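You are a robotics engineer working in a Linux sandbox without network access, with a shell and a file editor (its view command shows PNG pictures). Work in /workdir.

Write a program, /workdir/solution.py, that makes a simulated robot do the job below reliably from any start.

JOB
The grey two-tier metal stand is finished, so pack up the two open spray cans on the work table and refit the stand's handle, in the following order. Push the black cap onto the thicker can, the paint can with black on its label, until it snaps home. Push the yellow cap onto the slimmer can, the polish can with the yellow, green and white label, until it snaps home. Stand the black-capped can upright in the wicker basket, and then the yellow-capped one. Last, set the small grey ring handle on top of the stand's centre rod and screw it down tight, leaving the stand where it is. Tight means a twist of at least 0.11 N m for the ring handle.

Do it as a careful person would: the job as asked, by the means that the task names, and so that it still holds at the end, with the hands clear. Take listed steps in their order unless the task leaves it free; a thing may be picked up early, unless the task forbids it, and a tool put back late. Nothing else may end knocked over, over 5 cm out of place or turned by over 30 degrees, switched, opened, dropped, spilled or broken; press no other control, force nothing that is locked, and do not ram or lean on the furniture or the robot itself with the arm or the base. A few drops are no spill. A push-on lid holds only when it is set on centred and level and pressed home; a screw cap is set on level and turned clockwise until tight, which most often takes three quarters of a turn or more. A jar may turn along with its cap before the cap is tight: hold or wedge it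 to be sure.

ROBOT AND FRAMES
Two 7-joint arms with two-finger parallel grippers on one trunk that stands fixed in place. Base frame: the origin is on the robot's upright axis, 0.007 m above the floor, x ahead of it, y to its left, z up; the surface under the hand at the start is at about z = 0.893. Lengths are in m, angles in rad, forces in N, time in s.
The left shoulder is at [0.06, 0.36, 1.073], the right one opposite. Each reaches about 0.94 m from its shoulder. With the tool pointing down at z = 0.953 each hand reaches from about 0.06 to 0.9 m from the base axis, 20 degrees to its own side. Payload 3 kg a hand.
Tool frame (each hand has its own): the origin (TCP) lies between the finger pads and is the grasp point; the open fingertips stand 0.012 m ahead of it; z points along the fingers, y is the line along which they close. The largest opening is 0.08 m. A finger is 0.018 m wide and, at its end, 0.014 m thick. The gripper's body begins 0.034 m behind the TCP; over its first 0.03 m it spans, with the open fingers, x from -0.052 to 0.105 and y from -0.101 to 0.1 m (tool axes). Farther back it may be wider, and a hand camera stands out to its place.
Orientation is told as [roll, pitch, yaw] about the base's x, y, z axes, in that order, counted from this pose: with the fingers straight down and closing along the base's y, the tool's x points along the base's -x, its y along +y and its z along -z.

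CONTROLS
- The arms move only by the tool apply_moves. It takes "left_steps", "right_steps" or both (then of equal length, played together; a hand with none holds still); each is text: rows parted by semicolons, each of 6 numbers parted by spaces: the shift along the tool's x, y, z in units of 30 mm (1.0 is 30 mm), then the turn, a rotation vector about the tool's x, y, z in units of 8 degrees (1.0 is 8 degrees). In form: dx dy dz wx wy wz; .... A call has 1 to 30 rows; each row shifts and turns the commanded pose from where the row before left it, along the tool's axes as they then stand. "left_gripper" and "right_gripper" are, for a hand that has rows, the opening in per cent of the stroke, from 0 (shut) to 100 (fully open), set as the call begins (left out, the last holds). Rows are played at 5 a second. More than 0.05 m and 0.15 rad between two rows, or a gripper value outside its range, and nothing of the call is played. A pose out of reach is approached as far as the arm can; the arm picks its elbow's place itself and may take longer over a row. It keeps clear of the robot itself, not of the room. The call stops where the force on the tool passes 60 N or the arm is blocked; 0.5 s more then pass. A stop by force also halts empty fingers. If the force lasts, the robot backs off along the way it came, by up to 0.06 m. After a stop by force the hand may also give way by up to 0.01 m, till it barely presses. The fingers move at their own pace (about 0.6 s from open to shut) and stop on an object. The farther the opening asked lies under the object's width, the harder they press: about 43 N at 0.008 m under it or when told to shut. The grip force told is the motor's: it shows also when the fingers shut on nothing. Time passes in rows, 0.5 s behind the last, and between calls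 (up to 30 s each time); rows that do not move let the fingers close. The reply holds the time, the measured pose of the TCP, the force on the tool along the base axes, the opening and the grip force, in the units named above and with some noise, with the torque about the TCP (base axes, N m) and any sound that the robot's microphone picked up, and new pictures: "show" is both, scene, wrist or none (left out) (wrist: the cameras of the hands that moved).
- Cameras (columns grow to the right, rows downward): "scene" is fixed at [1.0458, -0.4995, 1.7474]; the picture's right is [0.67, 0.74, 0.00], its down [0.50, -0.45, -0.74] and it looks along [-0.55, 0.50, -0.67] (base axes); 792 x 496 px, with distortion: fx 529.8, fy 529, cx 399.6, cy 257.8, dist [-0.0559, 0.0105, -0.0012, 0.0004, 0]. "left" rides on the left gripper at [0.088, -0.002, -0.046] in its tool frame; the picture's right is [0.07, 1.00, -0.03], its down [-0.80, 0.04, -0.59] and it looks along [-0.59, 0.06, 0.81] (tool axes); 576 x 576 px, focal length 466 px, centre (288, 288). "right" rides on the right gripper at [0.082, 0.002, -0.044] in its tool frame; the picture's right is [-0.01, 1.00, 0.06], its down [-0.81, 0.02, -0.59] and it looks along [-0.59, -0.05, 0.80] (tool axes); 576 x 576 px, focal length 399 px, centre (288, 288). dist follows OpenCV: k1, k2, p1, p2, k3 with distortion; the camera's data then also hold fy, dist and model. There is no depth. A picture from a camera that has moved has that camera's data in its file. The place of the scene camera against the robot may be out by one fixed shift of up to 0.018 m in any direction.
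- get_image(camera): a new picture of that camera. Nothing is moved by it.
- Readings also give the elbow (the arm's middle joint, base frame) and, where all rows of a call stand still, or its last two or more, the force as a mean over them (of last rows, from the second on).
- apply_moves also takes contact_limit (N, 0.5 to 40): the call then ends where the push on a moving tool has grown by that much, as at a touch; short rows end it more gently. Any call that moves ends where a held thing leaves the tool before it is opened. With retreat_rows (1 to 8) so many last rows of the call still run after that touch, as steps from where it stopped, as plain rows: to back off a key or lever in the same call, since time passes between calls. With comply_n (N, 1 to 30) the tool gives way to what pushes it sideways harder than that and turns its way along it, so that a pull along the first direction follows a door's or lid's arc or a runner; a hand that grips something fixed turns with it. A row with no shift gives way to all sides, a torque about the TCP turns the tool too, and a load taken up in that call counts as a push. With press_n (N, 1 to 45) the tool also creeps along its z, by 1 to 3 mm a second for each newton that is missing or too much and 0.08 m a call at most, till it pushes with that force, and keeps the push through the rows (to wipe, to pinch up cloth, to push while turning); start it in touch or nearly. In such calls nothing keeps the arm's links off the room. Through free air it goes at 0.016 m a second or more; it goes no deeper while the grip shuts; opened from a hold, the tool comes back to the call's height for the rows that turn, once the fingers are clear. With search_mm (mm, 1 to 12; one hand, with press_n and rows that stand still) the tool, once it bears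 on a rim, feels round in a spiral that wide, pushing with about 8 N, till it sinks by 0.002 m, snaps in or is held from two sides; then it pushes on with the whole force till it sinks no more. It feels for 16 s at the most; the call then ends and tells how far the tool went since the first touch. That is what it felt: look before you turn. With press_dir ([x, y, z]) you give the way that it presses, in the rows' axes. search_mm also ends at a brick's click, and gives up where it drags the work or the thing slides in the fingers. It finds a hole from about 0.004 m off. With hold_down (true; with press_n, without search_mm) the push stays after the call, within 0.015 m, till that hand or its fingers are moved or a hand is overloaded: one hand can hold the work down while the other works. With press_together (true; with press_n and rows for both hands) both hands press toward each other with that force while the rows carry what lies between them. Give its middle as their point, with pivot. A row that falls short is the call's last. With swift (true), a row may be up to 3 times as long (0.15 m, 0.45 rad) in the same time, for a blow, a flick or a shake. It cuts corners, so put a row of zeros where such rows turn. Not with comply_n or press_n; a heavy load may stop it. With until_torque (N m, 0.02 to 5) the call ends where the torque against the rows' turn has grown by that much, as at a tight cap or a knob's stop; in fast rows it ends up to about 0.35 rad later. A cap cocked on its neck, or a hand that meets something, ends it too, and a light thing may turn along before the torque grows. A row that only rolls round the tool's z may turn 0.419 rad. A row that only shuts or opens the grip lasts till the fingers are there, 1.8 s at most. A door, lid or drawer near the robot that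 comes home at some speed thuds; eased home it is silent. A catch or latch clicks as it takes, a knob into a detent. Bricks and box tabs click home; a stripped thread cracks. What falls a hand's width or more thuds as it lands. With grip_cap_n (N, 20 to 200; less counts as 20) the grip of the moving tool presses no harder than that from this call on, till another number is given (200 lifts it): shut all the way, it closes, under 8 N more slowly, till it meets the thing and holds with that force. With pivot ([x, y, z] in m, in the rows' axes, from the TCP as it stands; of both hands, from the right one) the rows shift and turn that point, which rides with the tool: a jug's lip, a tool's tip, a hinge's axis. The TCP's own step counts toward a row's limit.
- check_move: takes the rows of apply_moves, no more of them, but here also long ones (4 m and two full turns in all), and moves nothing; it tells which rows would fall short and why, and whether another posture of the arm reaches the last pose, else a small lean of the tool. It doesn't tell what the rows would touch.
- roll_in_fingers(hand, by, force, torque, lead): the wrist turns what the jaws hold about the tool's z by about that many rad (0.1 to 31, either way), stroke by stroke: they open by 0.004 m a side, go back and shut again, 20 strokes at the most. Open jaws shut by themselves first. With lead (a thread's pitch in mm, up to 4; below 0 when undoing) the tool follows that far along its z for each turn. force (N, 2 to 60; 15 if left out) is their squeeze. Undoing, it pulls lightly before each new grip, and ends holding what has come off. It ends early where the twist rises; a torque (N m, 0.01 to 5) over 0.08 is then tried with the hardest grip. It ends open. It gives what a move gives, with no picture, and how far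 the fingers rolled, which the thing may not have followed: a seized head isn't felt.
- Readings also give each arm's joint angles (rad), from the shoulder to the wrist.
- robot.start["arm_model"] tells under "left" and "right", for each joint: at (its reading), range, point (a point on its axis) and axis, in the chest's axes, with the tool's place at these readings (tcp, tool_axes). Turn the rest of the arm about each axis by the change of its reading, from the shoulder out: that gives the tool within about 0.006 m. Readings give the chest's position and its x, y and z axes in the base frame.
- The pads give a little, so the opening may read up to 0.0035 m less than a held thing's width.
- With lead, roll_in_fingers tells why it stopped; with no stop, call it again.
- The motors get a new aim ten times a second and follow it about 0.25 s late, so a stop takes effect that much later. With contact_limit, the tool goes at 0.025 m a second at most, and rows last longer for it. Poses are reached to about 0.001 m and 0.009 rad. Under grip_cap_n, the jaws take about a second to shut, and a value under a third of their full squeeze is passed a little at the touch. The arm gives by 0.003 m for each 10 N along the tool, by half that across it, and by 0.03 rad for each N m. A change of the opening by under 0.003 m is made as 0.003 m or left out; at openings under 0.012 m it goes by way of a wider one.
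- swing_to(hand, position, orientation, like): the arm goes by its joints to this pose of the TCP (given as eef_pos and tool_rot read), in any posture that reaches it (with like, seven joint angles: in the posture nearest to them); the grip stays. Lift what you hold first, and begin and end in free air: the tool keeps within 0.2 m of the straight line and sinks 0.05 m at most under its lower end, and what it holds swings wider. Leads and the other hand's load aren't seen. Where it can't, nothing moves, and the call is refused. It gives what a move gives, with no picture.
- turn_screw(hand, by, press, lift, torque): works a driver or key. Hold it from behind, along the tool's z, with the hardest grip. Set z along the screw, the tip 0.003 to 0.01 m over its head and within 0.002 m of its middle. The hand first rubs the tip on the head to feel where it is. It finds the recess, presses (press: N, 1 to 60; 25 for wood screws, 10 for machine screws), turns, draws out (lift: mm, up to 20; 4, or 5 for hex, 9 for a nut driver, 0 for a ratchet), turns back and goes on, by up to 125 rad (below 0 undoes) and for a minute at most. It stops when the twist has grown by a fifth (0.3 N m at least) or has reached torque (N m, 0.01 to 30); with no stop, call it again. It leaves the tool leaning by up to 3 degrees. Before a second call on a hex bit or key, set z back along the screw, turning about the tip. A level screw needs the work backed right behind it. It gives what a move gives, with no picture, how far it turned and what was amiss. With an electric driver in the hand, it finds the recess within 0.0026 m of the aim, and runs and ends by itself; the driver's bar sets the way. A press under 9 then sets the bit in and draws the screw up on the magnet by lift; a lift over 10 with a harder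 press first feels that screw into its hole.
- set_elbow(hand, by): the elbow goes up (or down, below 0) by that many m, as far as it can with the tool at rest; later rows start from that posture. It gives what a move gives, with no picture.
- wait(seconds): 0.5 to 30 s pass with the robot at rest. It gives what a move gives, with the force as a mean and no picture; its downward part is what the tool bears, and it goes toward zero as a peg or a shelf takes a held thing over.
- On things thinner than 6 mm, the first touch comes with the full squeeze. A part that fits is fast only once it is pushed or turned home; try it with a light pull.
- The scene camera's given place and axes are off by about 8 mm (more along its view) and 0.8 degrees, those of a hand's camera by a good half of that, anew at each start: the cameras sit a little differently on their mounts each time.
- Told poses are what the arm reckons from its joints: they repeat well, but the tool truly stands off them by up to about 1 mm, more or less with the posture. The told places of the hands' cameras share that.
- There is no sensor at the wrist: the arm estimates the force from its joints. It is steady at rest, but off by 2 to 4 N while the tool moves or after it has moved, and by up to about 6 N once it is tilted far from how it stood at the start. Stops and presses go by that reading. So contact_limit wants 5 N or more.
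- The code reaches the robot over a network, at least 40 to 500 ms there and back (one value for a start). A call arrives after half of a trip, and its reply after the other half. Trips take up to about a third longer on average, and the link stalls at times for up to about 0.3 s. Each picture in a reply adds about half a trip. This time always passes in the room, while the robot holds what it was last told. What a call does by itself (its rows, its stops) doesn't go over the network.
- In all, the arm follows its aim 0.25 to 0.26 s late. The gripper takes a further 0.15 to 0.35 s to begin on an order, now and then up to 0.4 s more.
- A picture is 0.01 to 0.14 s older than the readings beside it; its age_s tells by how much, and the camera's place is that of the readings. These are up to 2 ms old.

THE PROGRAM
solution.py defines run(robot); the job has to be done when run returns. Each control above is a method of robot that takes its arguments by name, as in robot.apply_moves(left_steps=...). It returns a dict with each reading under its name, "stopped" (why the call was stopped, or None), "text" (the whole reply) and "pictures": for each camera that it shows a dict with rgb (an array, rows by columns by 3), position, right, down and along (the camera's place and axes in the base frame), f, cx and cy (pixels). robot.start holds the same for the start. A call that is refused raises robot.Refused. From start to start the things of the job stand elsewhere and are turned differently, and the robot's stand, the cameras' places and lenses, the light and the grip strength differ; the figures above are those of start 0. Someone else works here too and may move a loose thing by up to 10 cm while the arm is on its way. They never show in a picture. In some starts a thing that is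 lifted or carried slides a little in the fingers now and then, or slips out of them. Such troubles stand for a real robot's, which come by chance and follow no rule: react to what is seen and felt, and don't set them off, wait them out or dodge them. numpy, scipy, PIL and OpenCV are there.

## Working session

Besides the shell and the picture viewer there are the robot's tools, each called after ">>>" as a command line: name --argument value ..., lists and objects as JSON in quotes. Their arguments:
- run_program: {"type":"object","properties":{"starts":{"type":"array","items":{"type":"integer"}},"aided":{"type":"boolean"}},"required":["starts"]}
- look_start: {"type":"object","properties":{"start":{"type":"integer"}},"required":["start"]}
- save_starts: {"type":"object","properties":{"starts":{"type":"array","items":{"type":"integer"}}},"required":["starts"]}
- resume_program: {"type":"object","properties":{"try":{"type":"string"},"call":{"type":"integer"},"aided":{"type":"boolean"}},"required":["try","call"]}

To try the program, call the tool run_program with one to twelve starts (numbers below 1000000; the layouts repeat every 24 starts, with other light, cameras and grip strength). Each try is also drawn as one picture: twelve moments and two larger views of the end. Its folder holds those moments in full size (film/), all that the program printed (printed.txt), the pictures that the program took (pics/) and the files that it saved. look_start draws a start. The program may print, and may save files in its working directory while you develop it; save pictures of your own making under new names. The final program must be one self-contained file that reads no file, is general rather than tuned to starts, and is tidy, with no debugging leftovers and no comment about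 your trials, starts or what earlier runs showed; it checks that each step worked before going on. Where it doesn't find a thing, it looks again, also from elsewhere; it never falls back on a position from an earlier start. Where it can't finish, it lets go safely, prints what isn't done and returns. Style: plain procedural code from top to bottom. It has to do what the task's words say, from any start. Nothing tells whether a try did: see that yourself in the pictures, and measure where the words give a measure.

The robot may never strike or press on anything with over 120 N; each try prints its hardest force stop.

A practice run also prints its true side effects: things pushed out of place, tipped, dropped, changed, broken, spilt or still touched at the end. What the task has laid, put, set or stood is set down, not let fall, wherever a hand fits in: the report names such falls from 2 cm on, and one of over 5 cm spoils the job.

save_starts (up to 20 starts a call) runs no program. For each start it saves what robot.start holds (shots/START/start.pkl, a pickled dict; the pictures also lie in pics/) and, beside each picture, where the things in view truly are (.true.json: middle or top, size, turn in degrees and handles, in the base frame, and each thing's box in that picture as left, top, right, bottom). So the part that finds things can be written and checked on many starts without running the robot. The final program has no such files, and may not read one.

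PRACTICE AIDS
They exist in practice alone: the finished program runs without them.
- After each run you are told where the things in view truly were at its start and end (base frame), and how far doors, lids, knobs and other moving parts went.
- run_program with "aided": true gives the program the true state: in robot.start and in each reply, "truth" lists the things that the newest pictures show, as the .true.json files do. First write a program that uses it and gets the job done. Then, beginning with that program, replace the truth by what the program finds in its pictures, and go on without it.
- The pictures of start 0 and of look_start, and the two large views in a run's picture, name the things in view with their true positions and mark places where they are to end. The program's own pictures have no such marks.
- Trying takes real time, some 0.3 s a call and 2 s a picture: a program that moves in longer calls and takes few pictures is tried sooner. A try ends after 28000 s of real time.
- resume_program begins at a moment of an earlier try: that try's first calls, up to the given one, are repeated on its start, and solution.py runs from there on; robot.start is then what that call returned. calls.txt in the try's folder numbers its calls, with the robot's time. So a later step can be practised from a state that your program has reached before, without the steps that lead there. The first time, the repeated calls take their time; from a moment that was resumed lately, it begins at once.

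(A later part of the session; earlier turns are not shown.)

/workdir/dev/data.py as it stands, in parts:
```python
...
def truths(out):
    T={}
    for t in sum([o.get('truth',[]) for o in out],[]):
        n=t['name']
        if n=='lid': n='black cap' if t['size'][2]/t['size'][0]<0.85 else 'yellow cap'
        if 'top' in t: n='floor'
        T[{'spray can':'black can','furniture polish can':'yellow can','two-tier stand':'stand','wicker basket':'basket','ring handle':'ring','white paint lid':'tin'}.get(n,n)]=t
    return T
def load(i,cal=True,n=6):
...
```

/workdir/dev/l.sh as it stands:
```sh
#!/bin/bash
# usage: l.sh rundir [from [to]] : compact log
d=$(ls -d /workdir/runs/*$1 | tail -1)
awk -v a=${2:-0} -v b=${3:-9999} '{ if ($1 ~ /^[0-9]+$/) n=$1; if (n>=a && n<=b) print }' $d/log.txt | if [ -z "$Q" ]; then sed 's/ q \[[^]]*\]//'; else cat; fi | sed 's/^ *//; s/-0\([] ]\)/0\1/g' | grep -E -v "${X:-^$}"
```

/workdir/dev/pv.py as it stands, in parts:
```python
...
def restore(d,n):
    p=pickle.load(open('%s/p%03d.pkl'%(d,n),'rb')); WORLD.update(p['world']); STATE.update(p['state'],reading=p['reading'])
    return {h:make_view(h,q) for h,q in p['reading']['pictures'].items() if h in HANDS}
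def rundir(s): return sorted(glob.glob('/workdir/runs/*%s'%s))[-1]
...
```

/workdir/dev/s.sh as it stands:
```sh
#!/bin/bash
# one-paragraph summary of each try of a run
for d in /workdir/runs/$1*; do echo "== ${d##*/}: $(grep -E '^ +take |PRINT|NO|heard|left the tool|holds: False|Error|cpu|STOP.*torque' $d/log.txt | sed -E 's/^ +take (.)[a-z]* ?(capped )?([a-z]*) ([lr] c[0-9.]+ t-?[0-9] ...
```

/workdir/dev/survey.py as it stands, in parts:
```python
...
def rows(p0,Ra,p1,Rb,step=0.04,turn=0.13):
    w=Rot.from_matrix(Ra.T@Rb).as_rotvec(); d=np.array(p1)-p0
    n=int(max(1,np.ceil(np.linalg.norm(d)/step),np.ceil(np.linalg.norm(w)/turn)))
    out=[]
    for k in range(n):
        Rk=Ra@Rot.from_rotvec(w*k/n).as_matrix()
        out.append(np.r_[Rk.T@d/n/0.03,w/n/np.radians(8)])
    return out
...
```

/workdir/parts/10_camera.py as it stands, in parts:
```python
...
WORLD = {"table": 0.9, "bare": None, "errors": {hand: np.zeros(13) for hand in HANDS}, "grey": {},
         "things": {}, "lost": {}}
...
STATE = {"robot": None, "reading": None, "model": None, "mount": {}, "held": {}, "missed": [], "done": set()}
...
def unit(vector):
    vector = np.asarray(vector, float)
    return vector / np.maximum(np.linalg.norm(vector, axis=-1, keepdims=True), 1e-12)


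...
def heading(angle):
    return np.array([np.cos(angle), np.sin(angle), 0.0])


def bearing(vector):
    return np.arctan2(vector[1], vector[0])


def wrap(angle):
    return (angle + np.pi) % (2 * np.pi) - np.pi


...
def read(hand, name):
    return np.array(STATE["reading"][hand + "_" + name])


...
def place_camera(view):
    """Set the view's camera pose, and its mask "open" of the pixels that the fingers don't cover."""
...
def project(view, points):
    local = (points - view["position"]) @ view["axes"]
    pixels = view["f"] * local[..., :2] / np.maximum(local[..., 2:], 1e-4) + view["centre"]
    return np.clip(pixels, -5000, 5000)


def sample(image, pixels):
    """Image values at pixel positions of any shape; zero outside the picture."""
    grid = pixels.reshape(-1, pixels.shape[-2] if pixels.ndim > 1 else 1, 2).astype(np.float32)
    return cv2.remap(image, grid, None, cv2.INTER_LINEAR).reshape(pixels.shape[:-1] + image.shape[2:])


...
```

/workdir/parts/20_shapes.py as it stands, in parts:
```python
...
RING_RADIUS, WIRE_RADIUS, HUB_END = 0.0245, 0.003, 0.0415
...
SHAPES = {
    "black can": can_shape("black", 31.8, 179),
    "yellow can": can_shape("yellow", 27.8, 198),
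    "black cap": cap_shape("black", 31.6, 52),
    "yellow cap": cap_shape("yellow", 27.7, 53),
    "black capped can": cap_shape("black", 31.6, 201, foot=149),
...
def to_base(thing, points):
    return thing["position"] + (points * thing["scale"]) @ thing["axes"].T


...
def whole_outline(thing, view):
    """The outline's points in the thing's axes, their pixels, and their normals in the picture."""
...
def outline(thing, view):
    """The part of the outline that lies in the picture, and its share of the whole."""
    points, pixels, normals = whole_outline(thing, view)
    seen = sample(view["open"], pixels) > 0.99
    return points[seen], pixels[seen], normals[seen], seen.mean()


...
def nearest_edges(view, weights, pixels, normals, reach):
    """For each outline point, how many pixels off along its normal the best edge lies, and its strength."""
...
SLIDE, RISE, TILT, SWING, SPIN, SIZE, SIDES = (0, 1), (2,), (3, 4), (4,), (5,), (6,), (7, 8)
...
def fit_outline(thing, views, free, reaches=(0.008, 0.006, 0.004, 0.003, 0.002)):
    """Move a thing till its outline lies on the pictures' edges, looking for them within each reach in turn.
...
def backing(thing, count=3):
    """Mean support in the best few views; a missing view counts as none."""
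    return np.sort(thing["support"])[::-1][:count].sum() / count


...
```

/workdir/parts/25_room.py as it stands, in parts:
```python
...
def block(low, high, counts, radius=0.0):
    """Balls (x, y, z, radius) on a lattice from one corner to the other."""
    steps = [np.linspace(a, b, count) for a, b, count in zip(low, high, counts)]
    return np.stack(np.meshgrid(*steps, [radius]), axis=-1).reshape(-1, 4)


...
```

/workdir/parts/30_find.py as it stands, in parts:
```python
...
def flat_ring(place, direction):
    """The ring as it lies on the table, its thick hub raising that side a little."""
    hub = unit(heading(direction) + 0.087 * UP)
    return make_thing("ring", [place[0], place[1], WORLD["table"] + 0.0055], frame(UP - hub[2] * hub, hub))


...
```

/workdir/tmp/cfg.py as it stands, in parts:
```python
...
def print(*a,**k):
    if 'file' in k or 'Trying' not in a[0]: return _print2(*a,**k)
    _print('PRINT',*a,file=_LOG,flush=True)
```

```bash
cd /workdir && dev/s.sh 041_start32 1500; dev/l.sh 041_start32 | grep -B6 -A1 "did not reach" | grep -v "raise_elbow" | cut -c1-230; dev/l.sh 041_start34 | grep "screw_by" | cut -c1-110 | sed 's/press<screw_by<screw_ring l //; s/ t[0-9]* / /; s/w5.*STOP/S/; s/w5.*//' | paste - - - 
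```

```text
== 041_start32: bcap r c0.3 t-0|39 press snap|ycap l c1.4 t-45|72 press snap|bcapped can r c3.2 t-74|! the right hand did not reach its place.|bcapped can r c3.8 t-74|ycapped can r c2.5 t-72|r r c0.2 t0|206 go left the tool|! the ring slipped out of the fingers.|r r c0.1 t0|! the fingers did not close on the ring as they should.|r r c0.2 t-0|r r c0.2 t0|! the fingers did not close on the ring as they should.|2 r r c0.2 t0|321 go left the tool|! the left hand did not reach its place.|! the ring slipped out of the fingers.|r r c0.1 t0|! the fingers did not close on the ring as they should.|r r c0.3 t0|! the fingers did not close on the ring as they should.|r r c0.7 t0|r r c0.3 t0|! the fingers did not close on the ring as they should.|r r c0.3 t0|455 go left the tool|! the ring slipped out of the fingers.|r r c1.4 t0|r r c0.2 t0|T9|T5|T3|T2|T3|3 T2|cpu 102
92 t226 go<travel<take r [770 -191 1074] [21 67 -46] F [-1 0 -1] Tz-0.04 w80.0
93 t228 go<travel<take r [781 -170 1056] [1 74 -67] F [-1 -1 0] Tz0.05 w80.0
94 t228 check_posture<travel<take r [781 -170 1055] [0 74 -68] F [-2 0 1] Tz0.08 w80.0 right hand out of reach, approached as far as the arm can: row 1
95 t230 look<take<take r [781 -170 1056] [0 74 -68] F [-2 0 0] Tz0.07 w80.0
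remember: black capped can [747 -88 904] m0.91 s0.938 err[0.3 -0.7 -0.7] tilt 0.0/0 
96 t231 go<take<take r [780 -166 1052] [0 74 -66] F [-3 -1 0] Tz-0.26 w80.0 right hand out of reach, approached as far as the arm can: row 1 (row 1: the arm is stretched; short by 0.004 m and 0.017 rad)
PRINT Trying again, since the right hand did not reach its place.
98 t236 go<travel<point_camera r [613 -426 1319] [-7 7 -22] F [0 -1 1] Tz-0.04 w80.0
--
314 t686 take<take<set_ring_on r [554 43 917] [0 0 67] F [-1 -1 1] Tz0.03 w35.7
315 t688 set_fingers<take<take r [553 43 917] [0 0 67] F [-1 -1 1] Tz0.05 w14.5
316 t689 go<take<take r [553 44 932] [0 0 67] F [0 -2 0] Tz-0.06 w14.5
318 t693 go<travel<hand_over r [552 -51 1104] [0 -45 90] F [0 1 -2] Tz-0.09 w14.5
319 t694 set_fingers<hand_over<set_ring_on l [338 414 1405] [0 0 0] F [0 0 0] Tz0.17 w39.9
321 t697 go<travel<hand_over l [398 330 1335] [-9 -10 -49] F [0 0 1] Tz-0.04 w39.9 heard: thud STOP 10 (right hand): the held thing left the tool
PRINT Trying again, since the left hand did not reach its place.
323 t700 go<travel<hover r [607 -99 938] [0 0 90] F [1 0 2] Tz-0.08 w0.0
232 [697 311 1246] [0 -1 -29] F [7 -1 41] Tz0.00 	233 [694 311 1246] [0 0 -118] F [4 -2 40] Tz-0.02 	234 [697 312 1246] [0 0 -118] F [-2 0 0] Tz0.07 
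239 [696 312 1246] [0 0 62] F [4 2 36] Tz0.03 	240 [694 311 1245] [0 0 -118] F [-5 -2 42] Tz-0.07 	241 [696 312 1246] [0 0 -119] F [0 -2 2] Tz0.02 
246 [694 312 1246] [0 0 62] F [5 1 37] Tz-0.04 	247 [696 311 1245] [0 0 -118] F [0 1 42] Tz-0.03 	248 [699 312 1245] [0 0 -118] F [0 0 1] Tz-0.02 
253 [696 311 1245] [0 0 62] F [5 0 34] Tz-0.02 	254 [696 311 1244] [0 -1 -118] F [-5 0 43] Tz0.03 	255 [698 311 1245] [0 0 -118] F [0 -1 0] Tz-0.05 
260 [696 312 1244] [0 0 62] F [2 -1 44] Tz0.03 	261 [696 312 1244] [0 0 43] F [1 -2 5] Tz-0.02 S 4 (left hand): the 	262 [694 312 1244] [0 -1 43] F [7 -1 37] Tz-0.01 
263 [695 312 1244] [0 -1 42] F [2 -1 5] Tz0.03 S 2 (left hand): the 	264 [692 312 1244] [0 -1 42] F [-4 0 44] Tz0.00 	265 [693 312 1244] [0 -1 42] F [3 -2 3] Tz0.05 S 3 (left hand): the 
266 [691 313 1244] [0 -1 42] F [-3 1 42] Tz0.09 	267 [692 313 1244] [0 -1 41] F [0 -2 4] Tz0.04 S 3 (left hand): the 	268 [690 313 1244] [-1 -1 41] F [6 -2 36] Tz0.05 
269 [690 313 1244] [-1 -1 41] F [0 -2 5] Tz0.04 S 3 (left hand): the	270 [690 313 1244] [-1 -1 41] F [3 0 3] Tz0.03 	
```

```bash
cd /workdir && dev/l.sh 041_start32 195 450 | grep -E "remember: ring|take<take<|set_fingers<take|PRINT|  take" | grep -v "look<\|go<" | cut -c1-140
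```

```text
PRINT Trying again, since the ring slipped out of the fingers.
remember: ring [574 209 910] m0.70 s1.000 err[2.5 0.1 -0.6] tilt 95.0/95 
224 t526 set_fingers<take<take r [340 -414 1404] [0 0 0] F [1 0 1] Tz-0.03 w79.8
remember: ring [575 210 910] m0.53 s1.000 err[2.9 1.0 -0.6] tilt 95.0/95 
230 t539 take<take<set_ring_on r [590 174 933] [0 0 111] F [0 -2 3] Tz-0.08 w35.7 STOP 7 (right hand): touch
PRINT Trying again, since the fingers did not close on the ring as they should.
remember: ring [574 209 910] m0.73 s1.000 err[2.8 0.3 -0.6] tilt 95.0/95 
249 t573 set_fingers<take<take r [339 -414 1404] [0 0 0] F [-1 0 -1] Tz0.05 w79.6
remember: ring [575 210 910] m0.68 s1.000 err[3.2 0.9 -0.6] tilt 95.0/95 
254 t585 take<take<lay_ring_ready r [556 223 917] [0 0 53] F [0 0 0] Tz0.02 w23.5
255 t586 set_fingers<take<take r [556 223 917] [0 0 53] F [0 0 0] Tz0.00 w6.7
remember: ring [567 80 910] m-1.00 s1.000 err[-4.6 -129.2 -0.8] tilt 95.1/95 
remember: ring [567 80 910] m-1.00 s1.000 err[-4.9 -129.0 -0.6] tilt 95.0/95 
remember: ring [566 80 910] m0.67 s1.000 err[2.7 -0.0 -0.6] tilt 95.0/95 
267 t604 set_fingers<take<take r [548 94 997] [0 0 52] F [1 0 -2] Tz-0.13 w79.8
remember: ring [566 80 910] m0.52 s1.000 err[2.4 0.1 -0.6] tilt 95.0/95 
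272 t613 take<take<set_ring_on r [578 43 933] [0 0 106] F [1 -1 3] Tz-0.02 w35.7 STOP 8 (right hand): touch
PRINT Trying again, since the fingers did not close on the ring as they should.
remember: ring [566 80 910] m0.83 s1.000 err[-0.2 -1.2 -0.6] tilt 95.0/95 
291 t648 set_fingers<take<take r [340 -415 1403] [0 0 0] F [1 0 0] Tz-0.11 w79.8
remember: ring [566 81 910] m0.82 s1.000 err[-0.2 -0.6 -0.6] tilt 95.0/95 
296 t660 take<take<lay_ring_ready r [589 70 917] [0 0 66] F [-1 -1 1] Tz-0.24 w23.5
297 t661 set_fingers<take<take r [589 70 917] [0 0 66] F [0 0 0] Tz-0.21 w7.1
remember: ring [567 80 910] m-1.00 s1.000 err[-0.7 -1.4 -0.9] tilt 94.7/95 
remember: ring [567 80 910] m-1.00 s1.000 err[-0.8 -1.0 -0.6] tilt 95.0/95 
remember: ring [567 79 910] m0.87 s1.000 err[-0.6 0.1 -0.6] tilt 95.0/95 
309 t678 set_fingers<take<take r [587 64 997] [0 0 52] F [1 -2 0] Tz-0.20 w80.0
remember: ring [567 79 910] m0.82 s1.000 err[-0.4 0.2 -0.6] tilt 95.0/95 
314 t686 take<take<set_ring_on r [554 43 917] [0 0 67] F [-1 -1 1] Tz0.03 w35.7
315 t688 set_fingers<take<take r [553 43 917] [0 0 67] F [-1 -1 1] Tz0.05 w14.5
PRINT Trying again, since the left hand did not reach its place.
PRINT Trying again, since the ring slipped out of the fingers.
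remember: ring [599 68 910] m0.61 s1.000 err[-9.1 -3.3 -0.6] tilt 95.0/95 
337 t726 set_fingers<take<take r [561 -240 1298] [-2 -3 72] F [2 0 1] Tz-0.01 w80.0
remember: ring [599 68 910] m0.45 s1.000 err[-8.8 -3.6 -0.6] tilt 95.0/95 
342 t737 take<take<set_ring_on r [583 33 917] [0 0 63] F [2 0 1] Tz0.04 w35.9
343 t738 set_fingers<take<take r [583 33 917] [0 0 63] F [2 0 1] Tz0.03 w0.0
PRINT Trying again, since the fingers did not close on the ring as they should.
remember: ring [599 69 910] m0.57 s1.000 err[-12.3 5.0 -0.6] tilt 95.0/95 
361 t771 set_fingers<take<take r [340 -414 1405] [0 0 0] F [1 -1 1] Tz0.08 w79.6
remember: ring [598 70 910] m0.48 s1.000 err[-13.4 6.0 -0.6] tilt 95.0/95 
366 t782 take<take<set_ring_on r [562 80 918] [0 0 -16] F [0 -2 1] Tz-0.11 w36.3
367 t784 set_fingers<take<take r [562 80 918] [0 0 -16] F [0 -1 1] Tz-0.04 w0.0
PRINT Trying again, since the fingers did not close on the ring as they should.
remember: ring [600 69 910] m0.59 s1.000 err[-6.4 9.9 -0.6] tilt 95.0/95 
387 t821 set_fingers<take<take r [342 -414 1405] [0 0 0] F [0 -1 2] Tz-0.09 w80.0
remember: ring [602 68 910] m0.47 s1.000 err[-4.1 8.2 -0.6] tilt 95.0/95 
392 t833 take<take<lay_ring_ready r [587 47 918] [0 0 142] F [1 0 1] Tz0.10 w23.7
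393 t834 set_fingers<take<take r [587 47 918] [0 0 142] F [1 0 1] Tz0.09 w6.9
remember: ring [587 60 911] m-1.00 s1.000 err[-12.5 -8.6 0.3] tilt 95.0/95 
remember: ring [587 60 910] m-1.00 s1.000 err[-12.4 -8.5 -0.6] tilt 95.0/95 
remember: ring [587 60 910] m0.41 s1.000 err[11.9 -1.7 -0.6] tilt 95.0/95 
404 t853 set_fingers<take<take r [578 82 998] [0 0 23] F [2 -1 1] Tz0.02 w79.8
remember: ring [588 60 910] m0.43 s1.000 err[12.8 -2.1 -0.6] tilt 95.0/95 
409 t864 take<take<set_ring_on r [621 41 918] [0 0 151] F [1 -1 2] Tz0.02 w35.7
410 t865 set_fingers<take<take r [621 41 918] [0 0 152] F [1 -1 1] Tz0.01 w0.0
PRINT Trying again, since the fingers did not close on the ring as they should.
remember: ring [586 60 910] m0.87 s1.000 err[-1.0 -0.8 -0.6] tilt 95.0/95 
428 t900 set_fingers<take<take r [339 -412 1408] [0 0 -1] F [0 -1 1] Tz-0.01 w80.0
remember: ring [587 60 910] m0.87 s1.000 err[-0.6 -0.5 -0.6] tilt 95.0/95 
433 t911 take<take<set_ring_on r [552 49 917] [0 0 17] F [0 0 1] Tz-0.02 w36.3
434 t913 set_fingers<take<take r [552 49 917] [0 0 17] F [0 0 1] Tz-0.02 w14.5
```

```bash
cd /workdir && sed -n '/^def scan/,/^def around/p;/^def merit/,/^def toppled/p;/^def right_way_round/,/^def along_axis/p' parts/30_find.py; dev/l.sh 041_start32 326 345 | grep "look<" | cut -c1-50; cd dev; python3 pv.py 041_start32 4 0.55 329 332 335 340 2>&1 | tail -2
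```

```text
def scan(guesses, views, areas, count, step):
    """Slide the guesses over areas of the table; for each area, the few places where one meets the most edges."""
    grids = [level_grid(area[0], area[1], step, 0.0) for area in areas]
    grids = [grid + floor_rise(grid)[..., None] * UP for grid in grids]
    scores = [np.zeros((len(guesses), len(views)) + grid.shape[:2], np.float32) for grid in grids]
    middle = middle_of(guesses[0]) * UP
    for v, view in enumerate(views):
        maps = None
        for grid, score in zip(grids, scores):
            for row, column in np.ndindex(*(-(-side // 30) for side in grid.shape[:2])):
                cells = np.s_[30 * row:30 * row + 30, 30 * column:30 * column + 30]
                if not sample(view["open"], project(view, grid[cells][::3, ::3] + middle)).any():
                    continue
                if maps is None:
                    slack = 0.6 * step * view["f"] / max((view["position"] - middle)[2], 0.15)
                    maps = edge_maps(view, tone_weights(guesses[0]), int(max(slack, 1)))
                for g, guess in enumerate(guesses):
                    score[g, v][cells] = tile_scores(guess, view, maps, grid[cells])
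    found = []
    for grid, score in zip(grids, scores):
        score = np.sort(score, axis=1)[:, -4:].mean(axis=1)
        best = score.max(axis=0)
        peaks = np.argwhere((best == ndimage.maximum_filter(best, 11)) & (best > 0.02))
        for row, column in sorted(peaks, key=lambda cell: -best[tuple(cell)])[:count]:
            guess = guesses[score[:, row, column].argmax()]
            found.append(dict(guess, position=guess["position"] + grid[row, column]))
    return found


def around(position, distance):
def merit(thing, views):
    """How surely a fitted thing is what it is taken for, from 0 to 1."""
    edges, likely_size = backing(thing, min(3, (len(views) + 1) // 2)), np.all(np.abs(thing["scale"] - 1) < 0.16)
    return edges * min(1.0, 0.2 + 1.2 * colour_share(thing, views)) * likely_size


def flat_ring(place, direction):
    """The ring as it lies on the table, its thick hub raising that side a little."""
    hub = unit(heading(direction) + 0.087 * UP)
    return make_thing("ring", [place[0], place[1], WORLD["table"] + 0.0055], frame(UP - hub[2] * hub, hub))


def toppled(thing, place, lean, direction):
def right_way_round(thing, views):
    """For a cap, itself or its opposite, whichever these views and the earlier ones speak for."""
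    sure = thing.get("sure", 0.2) + sum(sureness(thing, view) for view in views if thing["name"].endswith("cap"))
    return dict(thing if sure >= 0 else flipped(thing), sure=min(abs(sure), 1.0))


def best_first(candidates, views):
    rated = [dict(thing, merit=merit(thing, views)) for thing in candidates if has_room(thing)]
    return sorted(rated, key=lambda thing: -thing["merit"])


def find_standing(name, views, area=WORK_AREA, scale=None):
    """Candidates for a thing in its usual way of standing or lying, best first."""
    guess = make_thing(name, UP * WORLD["table"], scale=1.0 if scale is None else scale)
    guesses, variants, free = [guess], [guess], SLIDE
    if name == "ring":
        variants, free = [flat_ring((0, 0), angle) for angle in np.arange(0, 6.2, 0.13)], SLIDE + SPIN
        guesses = variants[:1]
    elif scale is None:
        variants, free = [dict(guess, scale=size * np.ones(3)) for size in np.arange(0.9, 1.11, 0.02)], SLIDE + SIZE
    elif "can" in name and "basket" in WORLD["things"]:
        guesses = variants = [guess, dict(guess, axes=WORLD["things"]["basket"]["axes"])]
    places = [around(rough["position"], 0.015) for rough in scan(guesses, views, [area], 5, 0.004)]
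    return best_first([fit_outline(fine, views, free + RISE + TILT) if floor_rise(fine["position"]) else
                       fit_outline(fine, views, free, (0.003, 0.003, 0.002, 0.002))
                       for fine in scan(variants, views, places, 1, 0.0015)], views)


def along_axis(thing):
330 t714 look<look_round<known r [428 -15 1299] [-
333 t719 look<look_round<known r [508 -110 1283] [
336 t723 look<look_round<known r [561 -240 1298] [
340 t731 look<take<take r [583 34 1004] [0 0 64] F
                  ~~~~^^^^^^^^^^^^^^^^^^^^^^^^^^^
FileNotFoundError: [Errno 2] No such file or directory: '/workdir/runs/041_start32/p329.pkl'
```

```bash
cd /workdir/dev && cat > t_rv.py <<'E'
# usage: t_rv.py run calls... : crops round the true ring
from pv import *
d=rundir(sys.argv[1]); ims=[]
for n in map(int,sys.argv[2:]):
    v=restore(d,n)['right']; t=truths([STATE['reading']])['ring']; c=project(v,np.array(t['centre'])); r=int(v['f']*0.06/np.linalg.norm(v['position']-t['centre']))
    im=np.pad(v['rgb'][...,::-1],((300,300),(300,300),(0,0)))[int(c[1])+300-r:int(c[1])+300+r,int(c[0])+300-r:int(c[0])+300+r]
    ims.append(cv2.resize(im,(300,300),interpolation=cv2.INTER_CUBIC))
cv2.imwrite('/workdir/tmp/a.png',np.vstack([np.hstack(ims[:len(ims)//2]),np.hstack(ims[len(ims)//2:])]))
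E
grep "look<" ../runs/041_start32/log.txt | awk '$1>206 && $1<232 {print $1}' | tr '\n' ' '; python3 t_rv.py 041_start32 330 333 336 340 $(grep "look<" ../runs/041_start32/log.txt | awk '$1>206 && $1<232 {print $1}')
```

```text
214 217 220 228 Traceback (most recent call last):
  File "/workdir/dev/t_rv.py", line 5, in <module>
    v=restore(d,n)['right']; t=truths([STATE['reading']])['ring']; c=project(v,np.array(t['centre'])); r=int(v['f']*0.06/np.linalg.norm(v['position']-t['centre']))
                               ~~~~~~~~~~~~~~~~~~~~~~~~~~^^^^^^^^
KeyError: 'ring'
```

View /workdir/tmp/a.png

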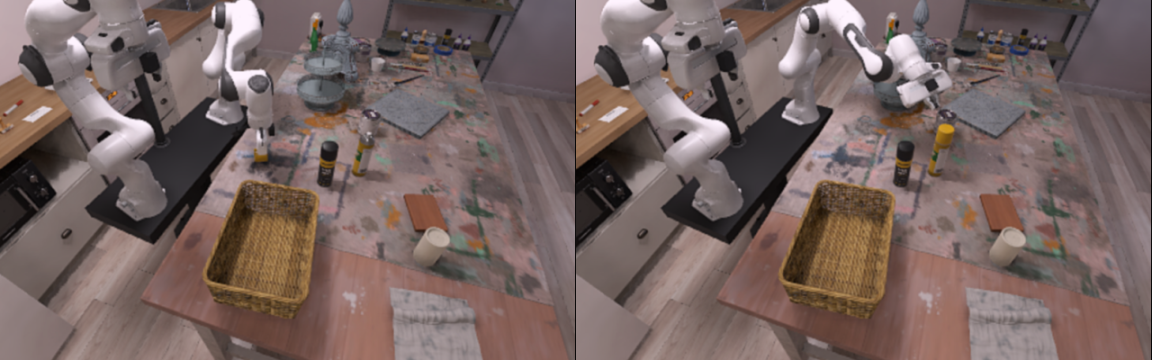

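```bash
cd /workdir/dev && cat > t_rv.py <<'E'
# usage: t_rv.py run calls... : crops round the true ring
from pv import *
d=rundir(sys.argv[1]); ims=[]
for n in list(map(int,sys.argv[2:]))[::-1]:
    v=restore(d,n)['right']; t=truths([STATE['reading']]).get('ring') or t; c=project(v,np.array(t['centre'])); r=int(v['f']*0.06/np.linalg.norm(v['position']-t['centre']))
    im=np.pad(v['rgb'][...,::-1],((300,300),(300,300),(0,0)))[int(c[1])+300-r:int(c[1])+300+r,int(c[0])+300-r:int(c[0])+300+r]
    ims.insert(0,cv2.resize(im,(300,300),interpolation=cv2.INTER_CUBIC))
cv2.imwrite('/workdir/tmp/ring_crops.png',np.vstack([np.hstack(ims[:len(ims)//2]),np.hstack(ims[len(ims)//2:])]))
E
python3 t_rv.py 041_start32 330 333 336 340 214 217 220 228
```

```text
Traceback (most recent call last):
  File "/workdir/dev/t_rv.py", line 5, in <module>
    v=restore(d,n)['right']; t=truths([STATE['reading']]).get('ring') or t; c=project(v,np.array(t['centre'])); r=int(v['f']*0.06/np.linalg.norm(v['position']-t['centre']))
      ~~~~~~~~~~~~^^^^^^^^^
KeyError: 'right'
```

View /workdir/tmp/ring_crops.png

```text
The path /workdir/tmp/ring_crops.png does not exist. Please provide a valid path.
```

```bash
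cd /workdir/dev && sed -i "s/v=restore(d,n)\['right'\]/v=list(restore(d,n).values())[-1]/" t_rv.py && python3 t_rv.py 041_start32 330 333 336 340 214 217 220 228
```

```text
(no output)
```

View /workdir/tmp/ring_crops.png

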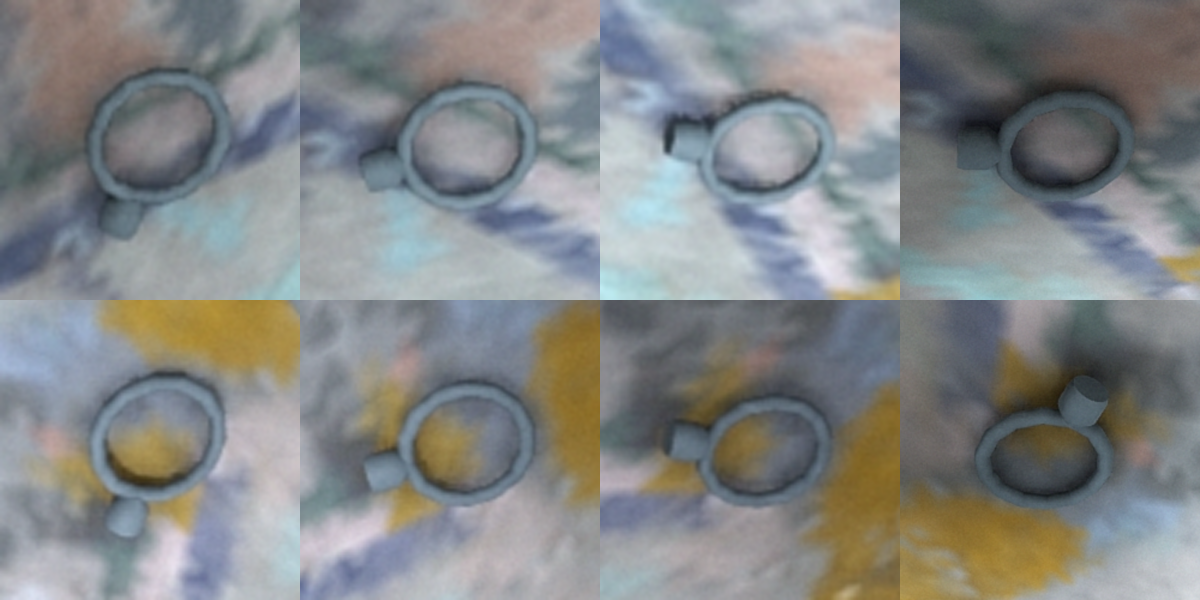

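```bash
cd /workdir/dev && sed -n '/^def whole_outline/,/^SLIDE/p' ../parts/20_shapes.py; cat > t_hubset.py <<'E'
from pv import *
import re
out=[]
for d in sorted(glob.glob('/workdir/runs/0*_start*')):
    if int(d.split('/')[-1][:3])<34: continue
    L=open(d+'/log.txt').read().split('\n'); calls=[]
    for l in L:
        m=re.match(r' *(\d+) t\d+ (look<\w+|survey)',l)
        if m:
            if 'look_round' not in l and 'survey' not in l: calls=[]
            calls.append(int(m.group(1)))
        if 'PRINT' in l or '  take' in l: calls=[]
        m=re.match(r' +remember: ring \[(\d+) (-?\d+) \d+\] m0.*/95',l)
        if m and calls:
            V=[]; T=None
            for n in calls:
                V+=list(restore(d,n).values()); T=truths([STATE['reading']]).get('ring',T)
            ring=flat_ring((int(m.group(1))/1e3,int(m.group(2))/1e3),0.0); W=[]
            for v in V:
                if outline(ring,v)[3]>0.25:
                    c=project(v,ring['position']); r=int(v['f']*0.075/np.linalg.norm(v['position']-ring['position']))
                    x,y=np.maximum(c.astype(int)-r,0); s=np.s_[y:int(c[1])+r,x:int(c[0])+r]
                    W.append(dict(v,rgb=v['rgb'][s].copy(),tones=v['tones'][s].copy(),open=v['open'][s].copy(),centre=v['centre']-[x,y]))
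            if T: out.append(dict(tag=d[-11:]+':%d'%calls[-1],views=W,table=WORLD['table'],pos=ring['position'],truth=T,n=len(V)))
            calls=[]
pickle.dump(out,open('/workdir/tmp/hubset.pkl','wb')); print(len(out))
for o in out[:8]: print(o['tag'],len(o['views']),o['truth']['yaw'],np.degrees(bearing(o['truth']['centre']-o['pos'])).round())
E
time python3 t_hubset.py; sed -n '/^def project/,/^def level_grid/p' ../parts/10_camera.py
```

```text
def whole_outline(thing, view):
    """The outline's points in the thing's axes, their pixels, and their normals in the picture."""
    eye = (view["position"] - thing["position"]) @ thing["axes"] / thing["scale"]
    pieces = [[half @ part["axes"].T for half in part_outline(part, eye @ part["axes"])]
              for part in SHAPES[thing["name"]]["parts"]]
    points, tangents = (np.vstack(half) for half in zip(*pieces))
    pixels = project(view, to_base(thing, points))
    along = unit(project(view, to_base(thing, points + 0.001 * tangents)) - pixels)
    return points, pixels, along[:, ::-1] * [1, -1]


def outline(thing, view):
    """The part of the outline that lies in the picture, and its share of the whole."""
    points, pixels, normals = whole_outline(thing, view)
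    seen = sample(view["open"], pixels) > 0.99
    return points[seen], pixels[seen], normals[seen], seen.mean()


def edge_strength(edge):
    return np.clip(edge / 0.04 - 0.4, 0, 1)


def nearest_edges(view, weights, pixels, normals, reach):
    """For each outline point, how many pixels off along its normal the best edge lies, and its strength."""
    steps = np.arange(-np.ceil(reach) - 2, np.ceil(reach) + 2.1, 0.5)
    line = pixels[:, None] + steps[:, None] * normals[:, None]
    sideways = 1.5 * normals[:, None, ::-1] * [1, -1]
    one, middle, other = (sample(view["tones"], line + k * sideways) * weights for k in (-1, 0, 1))
    across = np.linalg.norm(np.gradient((one + middle + other) / 3, 0.5, axis=1), axis=2)
    inside = sum(sample(view["open"], line + k * sideways) for k in (-1, 1)) > 1.99
    edge = (across - np.linalg.norm(one - other, axis=2) / 3) * ndimage.minimum_filter1d(inside, 7, axis=1)
    edge = ndimage.gaussian_filter1d(edge, 1.0, axis=1)
    peaks = (edge >= np.roll(edge, 1, axis=1)) & (edge >= np.roll(edge, -1, axis=1)) & (np.abs(steps) <= reach)
    worth = peaks * np.clip(edge, 0, 0.15) * np.exp(-(steps / reach) ** 2)
    rows, best = np.arange(len(pixels)), np.clip(worth.argmax(axis=1), 1, len(steps) - 2)
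    low, top, high = (edge[rows, best + k] for k in (-1, 0, 1))
    fine = np.clip(0.25 * (high - low) / np.maximum(2 * top - low - high, 1e-6), -0.25, 0.25)
    return steps[best] + fine, edge_strength(top * peaks[rows, best])


# The entries of a change (see changed) that a fit may vary.
SLIDE, RISE, TILT, SWING, SPIN, SIZE, SIDES = (0, 1), (2,), (3, 4), (4,), (5,), (6,), (7, 8)
152
034_start69:6 7 39.0 127.0
035_start69:6 7 39.0 127.0
035_start70:432 1 48.0 141.0
035_start70:453 3 62.0 153.0
035_start70:460 1 62.0 158.0
035_start70:505 1 -110.0 -22.0
035_start70:519 1 -159.0 -68.0
035_start70:526 1 -159.0 -72.0
def project(view, points):
    local = (points - view["position"]) @ view["axes"]
    pixels = view["f"] * local[..., :2] / np.maximum(local[..., 2:], 1e-4) + view["centre"]
    return np.clip(pixels, -5000, 5000)


def sample(image, pixels):
    """Image values at pixel positions of any shape; zero outside the picture."""
    grid = pixels.reshape(-1, pixels.shape[-2] if pixels.ndim > 1 else 1, 2).astype(np.float32)
    return cv2.remap(image, grid, None, cv2.INTER_LINEAR).reshape(pixels.shape[:-1] + image.shape[2:])


def level_grid(low, high, step, z):
real	0m9.988s
user	0m9.390s
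sys	0m0.758s
```

```bash
cd /workdir/dev && cat > t_hub.py <<'E'
from pv import *
D=pickle.load(open('/workdir/tmp/hubset.pkl','rb')); A=np.arange(0,6.27,0.07)
SHAPES['hub']=dict(SHAPES['ring'],parts=SHAPES['ring']['parts'][1:])
INS=block((0.032,-0.004,0),(0.039,0.004,0),(3,3,1))[:,:3]
F=[]
for o in D:
    WORLD['table']=o['table']; f=np.zeros((len(A),len(o['views']),5))
    for j,v in enumerate(o['views']):
        wire=np.median(sample(v['tones'],project(v,o['pos']+RING_RADIUS*np.array([heading(a) for a in A]))),axis=0)
        for i,a in enumerate(A):
            r=flat_ring(o['pos'],a); h=dict(r,name='hub'); pts,px,nm=whole_outline(h,v)
            ins=project(v,to_base(r,INS)); k=v['f']/np.linalg.norm(v['position']-r['position'])
            if sample(v['open'],px).min()<0.99: f[i,j]=np.nan; continue
            un=lambda p,w: np.minimum(np.linalg.norm((sample(v['tones'],p)-wire)*w,axis=1),0.4).mean()
            outp=px+unit(px-ins.mean(0))*0.003*k
            f[i,j,0]=un(ins,(0.5,4,2,0)); f[i,j,1]=un(outp,(0.5,4,2,0))
            for q,w in ((2,(0.5,4,2,0)),(3,(1.5,3,2,0))):
                g,s=nearest_edges(v,np.array(w),px,nm,max(2,0.0015*k)); f[i,j,q]=np.mean(s*(abs(g)<max(1.2,0.001*k)))
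            f[i,j,4]=un(ins,(0.3,4,6,0))
    F.append(np.nan_to_num(f-np.nanmean(f,axis=0)).mean(axis=1))
pickle.dump(F,open('/workdir/tmp/hubF.pkl','wb'))
E
cat > t_hub2.py <<'E'
from pv import *
D=pickle.load(open('/workdir/tmp/hubset.pkl','rb')); F=pickle.load(open('/workdir/tmp/hubF.pkl','rb')); A=np.arange(0,6.27,0.07)
for w in eval(sys.argv[1]):
    E=[];M=[]
    for o,f in zip(D,F):
        s=f@w; e=np.degrees(abs(wrap(A-np.radians(o['truth']['yaw']+90)))); E.append(e[s.argmax()]); M.append(s[e>20].max()/s[e<8].max())
    E=np.array(E); print(w,'bad',(E>10).sum(),'err',np.percentile(E,[50,90,98]).round(1),'rival',np.percentile(M,[50,90,98,100]).round(2),[D[k]['tag'] for k in np.flatnonzero(E>10)][:3])
E
time python3 t_hub.py 2>&1 | tail -1; python3 t_hub2.py "[(-1,0,0,0,0),(-1,1,0,0,0),(0,0,1,0,0),(0,0,0,1,0),(0,0,0,0,-1),(0,0,0,1,-1),(0,0,0,1,-2),(0,1,0,1,-2),(-2,1,0,1,0),(-2,0,1,0,0),(-2,0,0,1,0)]"
```

```text
(-1, 0, 0, 0, 0) bad 24 err [  3.6 173.8 178.7] rival [0.34 0.92 1.26 5.95] ['035_start75:6', '035_start75:414', '035_start75:438']
(-1, 1, 0, 0, 0) bad 13 err [  2.6   5.6 178.7] rival [   0.17    0.65   14.52 1533.1 ] ['035_start75:6', '035_start77:6', '041_start28:6']
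(0, 0, 1, 0, 0) bad 18 err [  1.3 117.8 179.3] rival [ 0.29  0.76  5.97 45.34] ['034_start69:6', '035_start69:6', '035_start75:6']
(0, 0, 0, 1, 0) bad 16 err [  1.3 112.3 179.3] rival [ 0.28  0.67  7.04 28.72] ['034_start69:6', '035_start69:6', '035_start75:6']
(0, 0, 0, 0, -1) bad 18 err [  3.4 168.9 179. ] rival [0.29 0.78 1.17 9.81] ['035_start75:6', '035_start75:414', '035_start77:6']
(0, 0, 0, 1, -1) bad 14 err [  1.1   4.7 179.3] rival [  0.21   0.46  15.54 226.36] ['034_start69:6', '035_start69:6', '035_start75:6']
(0, 0, 0, 1, -2) bad 15 err [  1.1   8.2 179.3] rival [ 0.19  0.47  2.93 38.13] ['034_start69:6', '035_start69:6', '035_start75:6']
(0, 1, 0, 1, -2) bad 12 err [  1.1   4.6 179.3] rival [  0.17   0.43   4.09 169.49] ['035_start75:6', '035_start77:6', '041_start32:220']
(-2, 1, 0, 1, 0) bad 14 err [  1.1   4.5 179.3] rival [  0.18   0.47   3.09 202.82] ['034_start69:6', '035_start69:6', '035_start75:6']
(-2, 0, 1, 0, 0) bad 14 err [  0.9   3.6 179.3] rival [  0.26   0.61   8.28 107.19] ['035_start69:6', '035_start75:6', '035_start77:6']
(-2, 0, 0, 1, 0) bad 15 err [  1.1   8.2 179.3] rival [ 0.21  0.52  3.32 34.81] ['034_start69:6', '035_start69:6', '035_start75:6']
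real	0m23.153s
user	0m23.107s
sys	0m0.244s
```

```bash
cd /workdir/dev && sed -i "s/s=f@w; e=np.degrees(abs(wrap(A-np.radians(o\['truth'\]\['yaw'\]+90))))/s=f@w; y=np.radians(o['truth']['yaw']+90); y+=np.pi*((o['truth']['centre']-o['pos'])@heading(y)<0); e=np.degrees(abs(wrap(A-y)))/" t_hub2.py && python3 t_hub2.py "[(-1,0,0,0,0),(-1,1,0,0,0),(0,0,1,0,0),(0,0,0,1,0),(0,0,0,0,-1),(0,0,0,1,-1),(0,0,0,1,-2),(0,1,0,1,-2),(-2,1,0,1,0),(-2,0,1,0,0),(-2,0,0,1,0),(-3,3,0,1,0)]"
```

```text
(-1, 0, 0, 0, 0) bad 14 err [  3.5   7.  173.9] rival [0.38 0.92 1.26 5.95] ['035_start75:6', '035_start75:414', '035_start75:438']
(-1, 1, 0, 0, 0) bad 3 err [2.5 4.7 7.4] rival [ 0.17  0.61  0.92 14.78] ['035_start75:6', '035_start77:6', '041_start28:6']
(0, 0, 1, 0, 0) bad 8 err [  0.9   2.5 140. ] rival [0.3  0.72 1.66 2.53] ['034_start69:6', '035_start69:6', '035_start75:6']
(0, 0, 0, 1, 0) bad 6 err [  0.9   2.5 149.8] rival [0.29 0.59 1.3  3.84] ['034_start69:6', '035_start69:6', '035_start75:6']
(0, 0, 0, 0, -1) bad 8 err [  2.9   5.5 174.9] rival [0.3  0.78 1.17 9.81] ['035_start75:6', '035_start75:414', '035_start77:6']
(0, 0, 0, 1, -1) bad 4 err [  0.9   2.5 147.1] rival [0.21 0.38 1.3  6.55] ['034_start69:6', '035_start69:6', '035_start75:6']
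(0, 0, 0, 1, -2) bad 5 err [  0.9   2.5 151.7] rival [0.18 0.46 1.22 9.04] ['034_start69:6', '035_start69:6', '035_start75:6']
(0, 1, 0, 1, -2) bad 2 err [0.9 2.5 4.9] rival [0.17 0.39 0.91 4.11] ['035_start75:6', '035_start77:6']
(-2, 1, 0, 1, 0) bad 4 err [  0.9   2.5 147. ] rival [0.18 0.44 1.05 3.1 ] ['034_start69:6', '035_start69:6', '035_start75:6']
(-2, 0, 1, 0, 0) bad 4 err [  0.9   2.5 107.8] rival [0.25 0.56 1.03 7.55] ['035_start69:6', '035_start75:6', '035_start77:6']
(-2, 0, 0, 1, 0) bad 5 err [  0.9   2.6 149.2] rival [0.21 0.52 1.42 4.91] ['034_start69:6', '035_start69:6', '035_start75:6']
(-3, 3, 0, 1, 0) bad 2 err [0.9 2.5 4.9] rival [0.15 0.43 0.78 3.88] ['035_start75:6', '035_start77:6']
```

```bash
cd /workdir/dev && cat > t_hub3.py <<'E'
from pv import *
D=pickle.load(open('/workdir/tmp/hubset.pkl','rb')); rows=[]
for o in D:
    if o['tag'] in ('035_start75:6','035_start77:6','034_start69:6','041_start28:6'):
        WORLD['table']=o['table']; r=flat_ring(o['pos'],0.)
        print(o['tag'],o['truth'],o['pos'],[round(float(backing(fit_outline(r,[v],SLIDE,(0.002,)),1)),2) for v in o['views']])
        rows.append(np.hstack([cv2.resize(v['rgb'][...,::-1],(130,130)) for v in (o['views']*9)[:8]]))
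cv2.imwrite('/workdir/tmp/ring_crops2.png',np.vstack(rows))
E
python3 t_hub3.py
```

```text
034_start69:6 {'name': 'ring handle', 'centre': [0.502, 0.106, 0.913], 'size': [0.057, 0.016, 0.07], 'yaw': 39.0, 'tilt': 95, 'foot_top_z': [0.902, 0.925]} [0.505  0.102  0.9055] [0.17, 0.16, 0.21, 0.18, 0.09, 0.48, 0.21]
035_start75:6 {'name': 'ring handle', 'centre': [0.517, 0.165, 0.908], 'size': [0.057, 0.016, 0.07], 'yaw': 89.0, 'tilt': 95, 'foot_top_z': [0.896, 0.919]} [0.523  0.165  0.9055] [0.1, 0.1, 0.23, 0.29, 0.08, 0.29, 0.22, 0.21]
035_start77:6 {'name': 'ring handle', 'centre': [0.537, 0.187, 0.899], 'size': [0.057, 0.016, 0.07], 'yaw': 44.0, 'tilt': 95, 'foot_top_z': [0.888, 0.911]} [0.541  0.183  0.9055] [0.25, 0.22, 0.18, 0.24, 0.17, 0.03, 0.19, 0.2]
041_start28:6 {'name': 'ring handle', 'centre': [0.536, 0.201, 0.896], 'size': [0.057, 0.016, 0.07], 'yaw': 85.0, 'tilt': 95, 'foot_top_z': [0.885, 0.908]} [0.542  0.201  0.9055] [0.38, 0.2, 0.27, 0.16, 0.25, 0.62, 0.32]
```

View /workdir/tmp/ring_crops2.png

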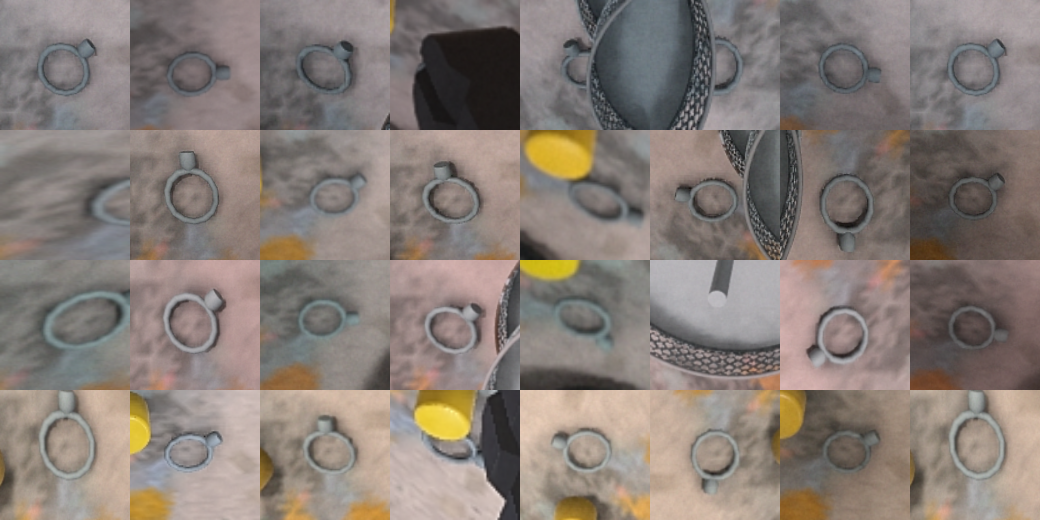

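```bash
cd /workdir/dev && python3 - <<'E'
s=open('t_hubset.py').read()
s=s.replace("            ring=flat_ring(","""            if calls[-1]==6:
                w=pickle.load(open(sorted(glob.glob(d+'/p*.pkl'))[6],'rb'))['world']; WORLD.update(table=w['table'],errors=w['errors']); V=[place_camera(v) for v in V]
            ring=flat_ring(""")
open('t_hubset.py','w').write(s)
E
python3 t_hubset.py | head -1; python3 t_hub.py 2>&1 | tail -1;  python3 t_hub2.py "[(-1,1,0,0,0),(0,0,1,0,0),(0,0,0,1,0),(-1,1,1,0,0),(-2,1,1,0,0),(-2,2,1,0,0),(-2,1,0,1,0),(-2,0,1,0,0),(-2,0,0,1,0),(-1,0,0,1,0),(-3,3,0,1,0)]"
```

```text
152
(-1, 1, 0, 0, 0) bad 0 err [2.4 4.5 5.5] rival [0.15 0.59 0.74 0.92] []
(0, 0, 1, 0, 0) bad 4 err [ 0.7  1.7 29.2] rival [0.28 0.69 1.04 2.08] ['037_start93:172', '037_start93:195', '041_start32:336']
(0, 0, 0, 1, 0) bad 1 err [0.7 1.7 2.7] rival [0.27 0.49 0.72 1.  ] ['041_start32:340']
(-1, 1, 1, 0, 0) bad 0 err [0.7 1.7 2.6] rival [0.2  0.38 0.51 0.7 ] []
(-2, 1, 1, 0, 0) bad 0 err [0.7 1.7 2.6] rival [0.2  0.43 0.54 0.71] []
(-2, 2, 1, 0, 0) bad 0 err [0.7 1.7 2.6] rival [0.19 0.37 0.48 0.54] []
(-2, 1, 0, 1, 0) bad 0 err [0.7 1.7 2.7] rival [0.17 0.4  0.5  0.67] []
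(-2, 0, 1, 0, 0) bad 0 err [0.7 1.7 2.6] rival [0.24 0.53 0.68 0.93] []
(-2, 0, 0, 1, 0) bad 0 err [0.7 1.7 2.7] rival [0.2  0.49 0.65 0.87] []
(-1, 0, 0, 1, 0) bad 0 err [0.7 1.7 2.7] rival [0.22 0.37 0.5  0.69] []
(-3, 3, 0, 1, 0) bad 0 err [0.7 1.8 2.7] rival [0.14 0.37 0.46 0.63] []
```

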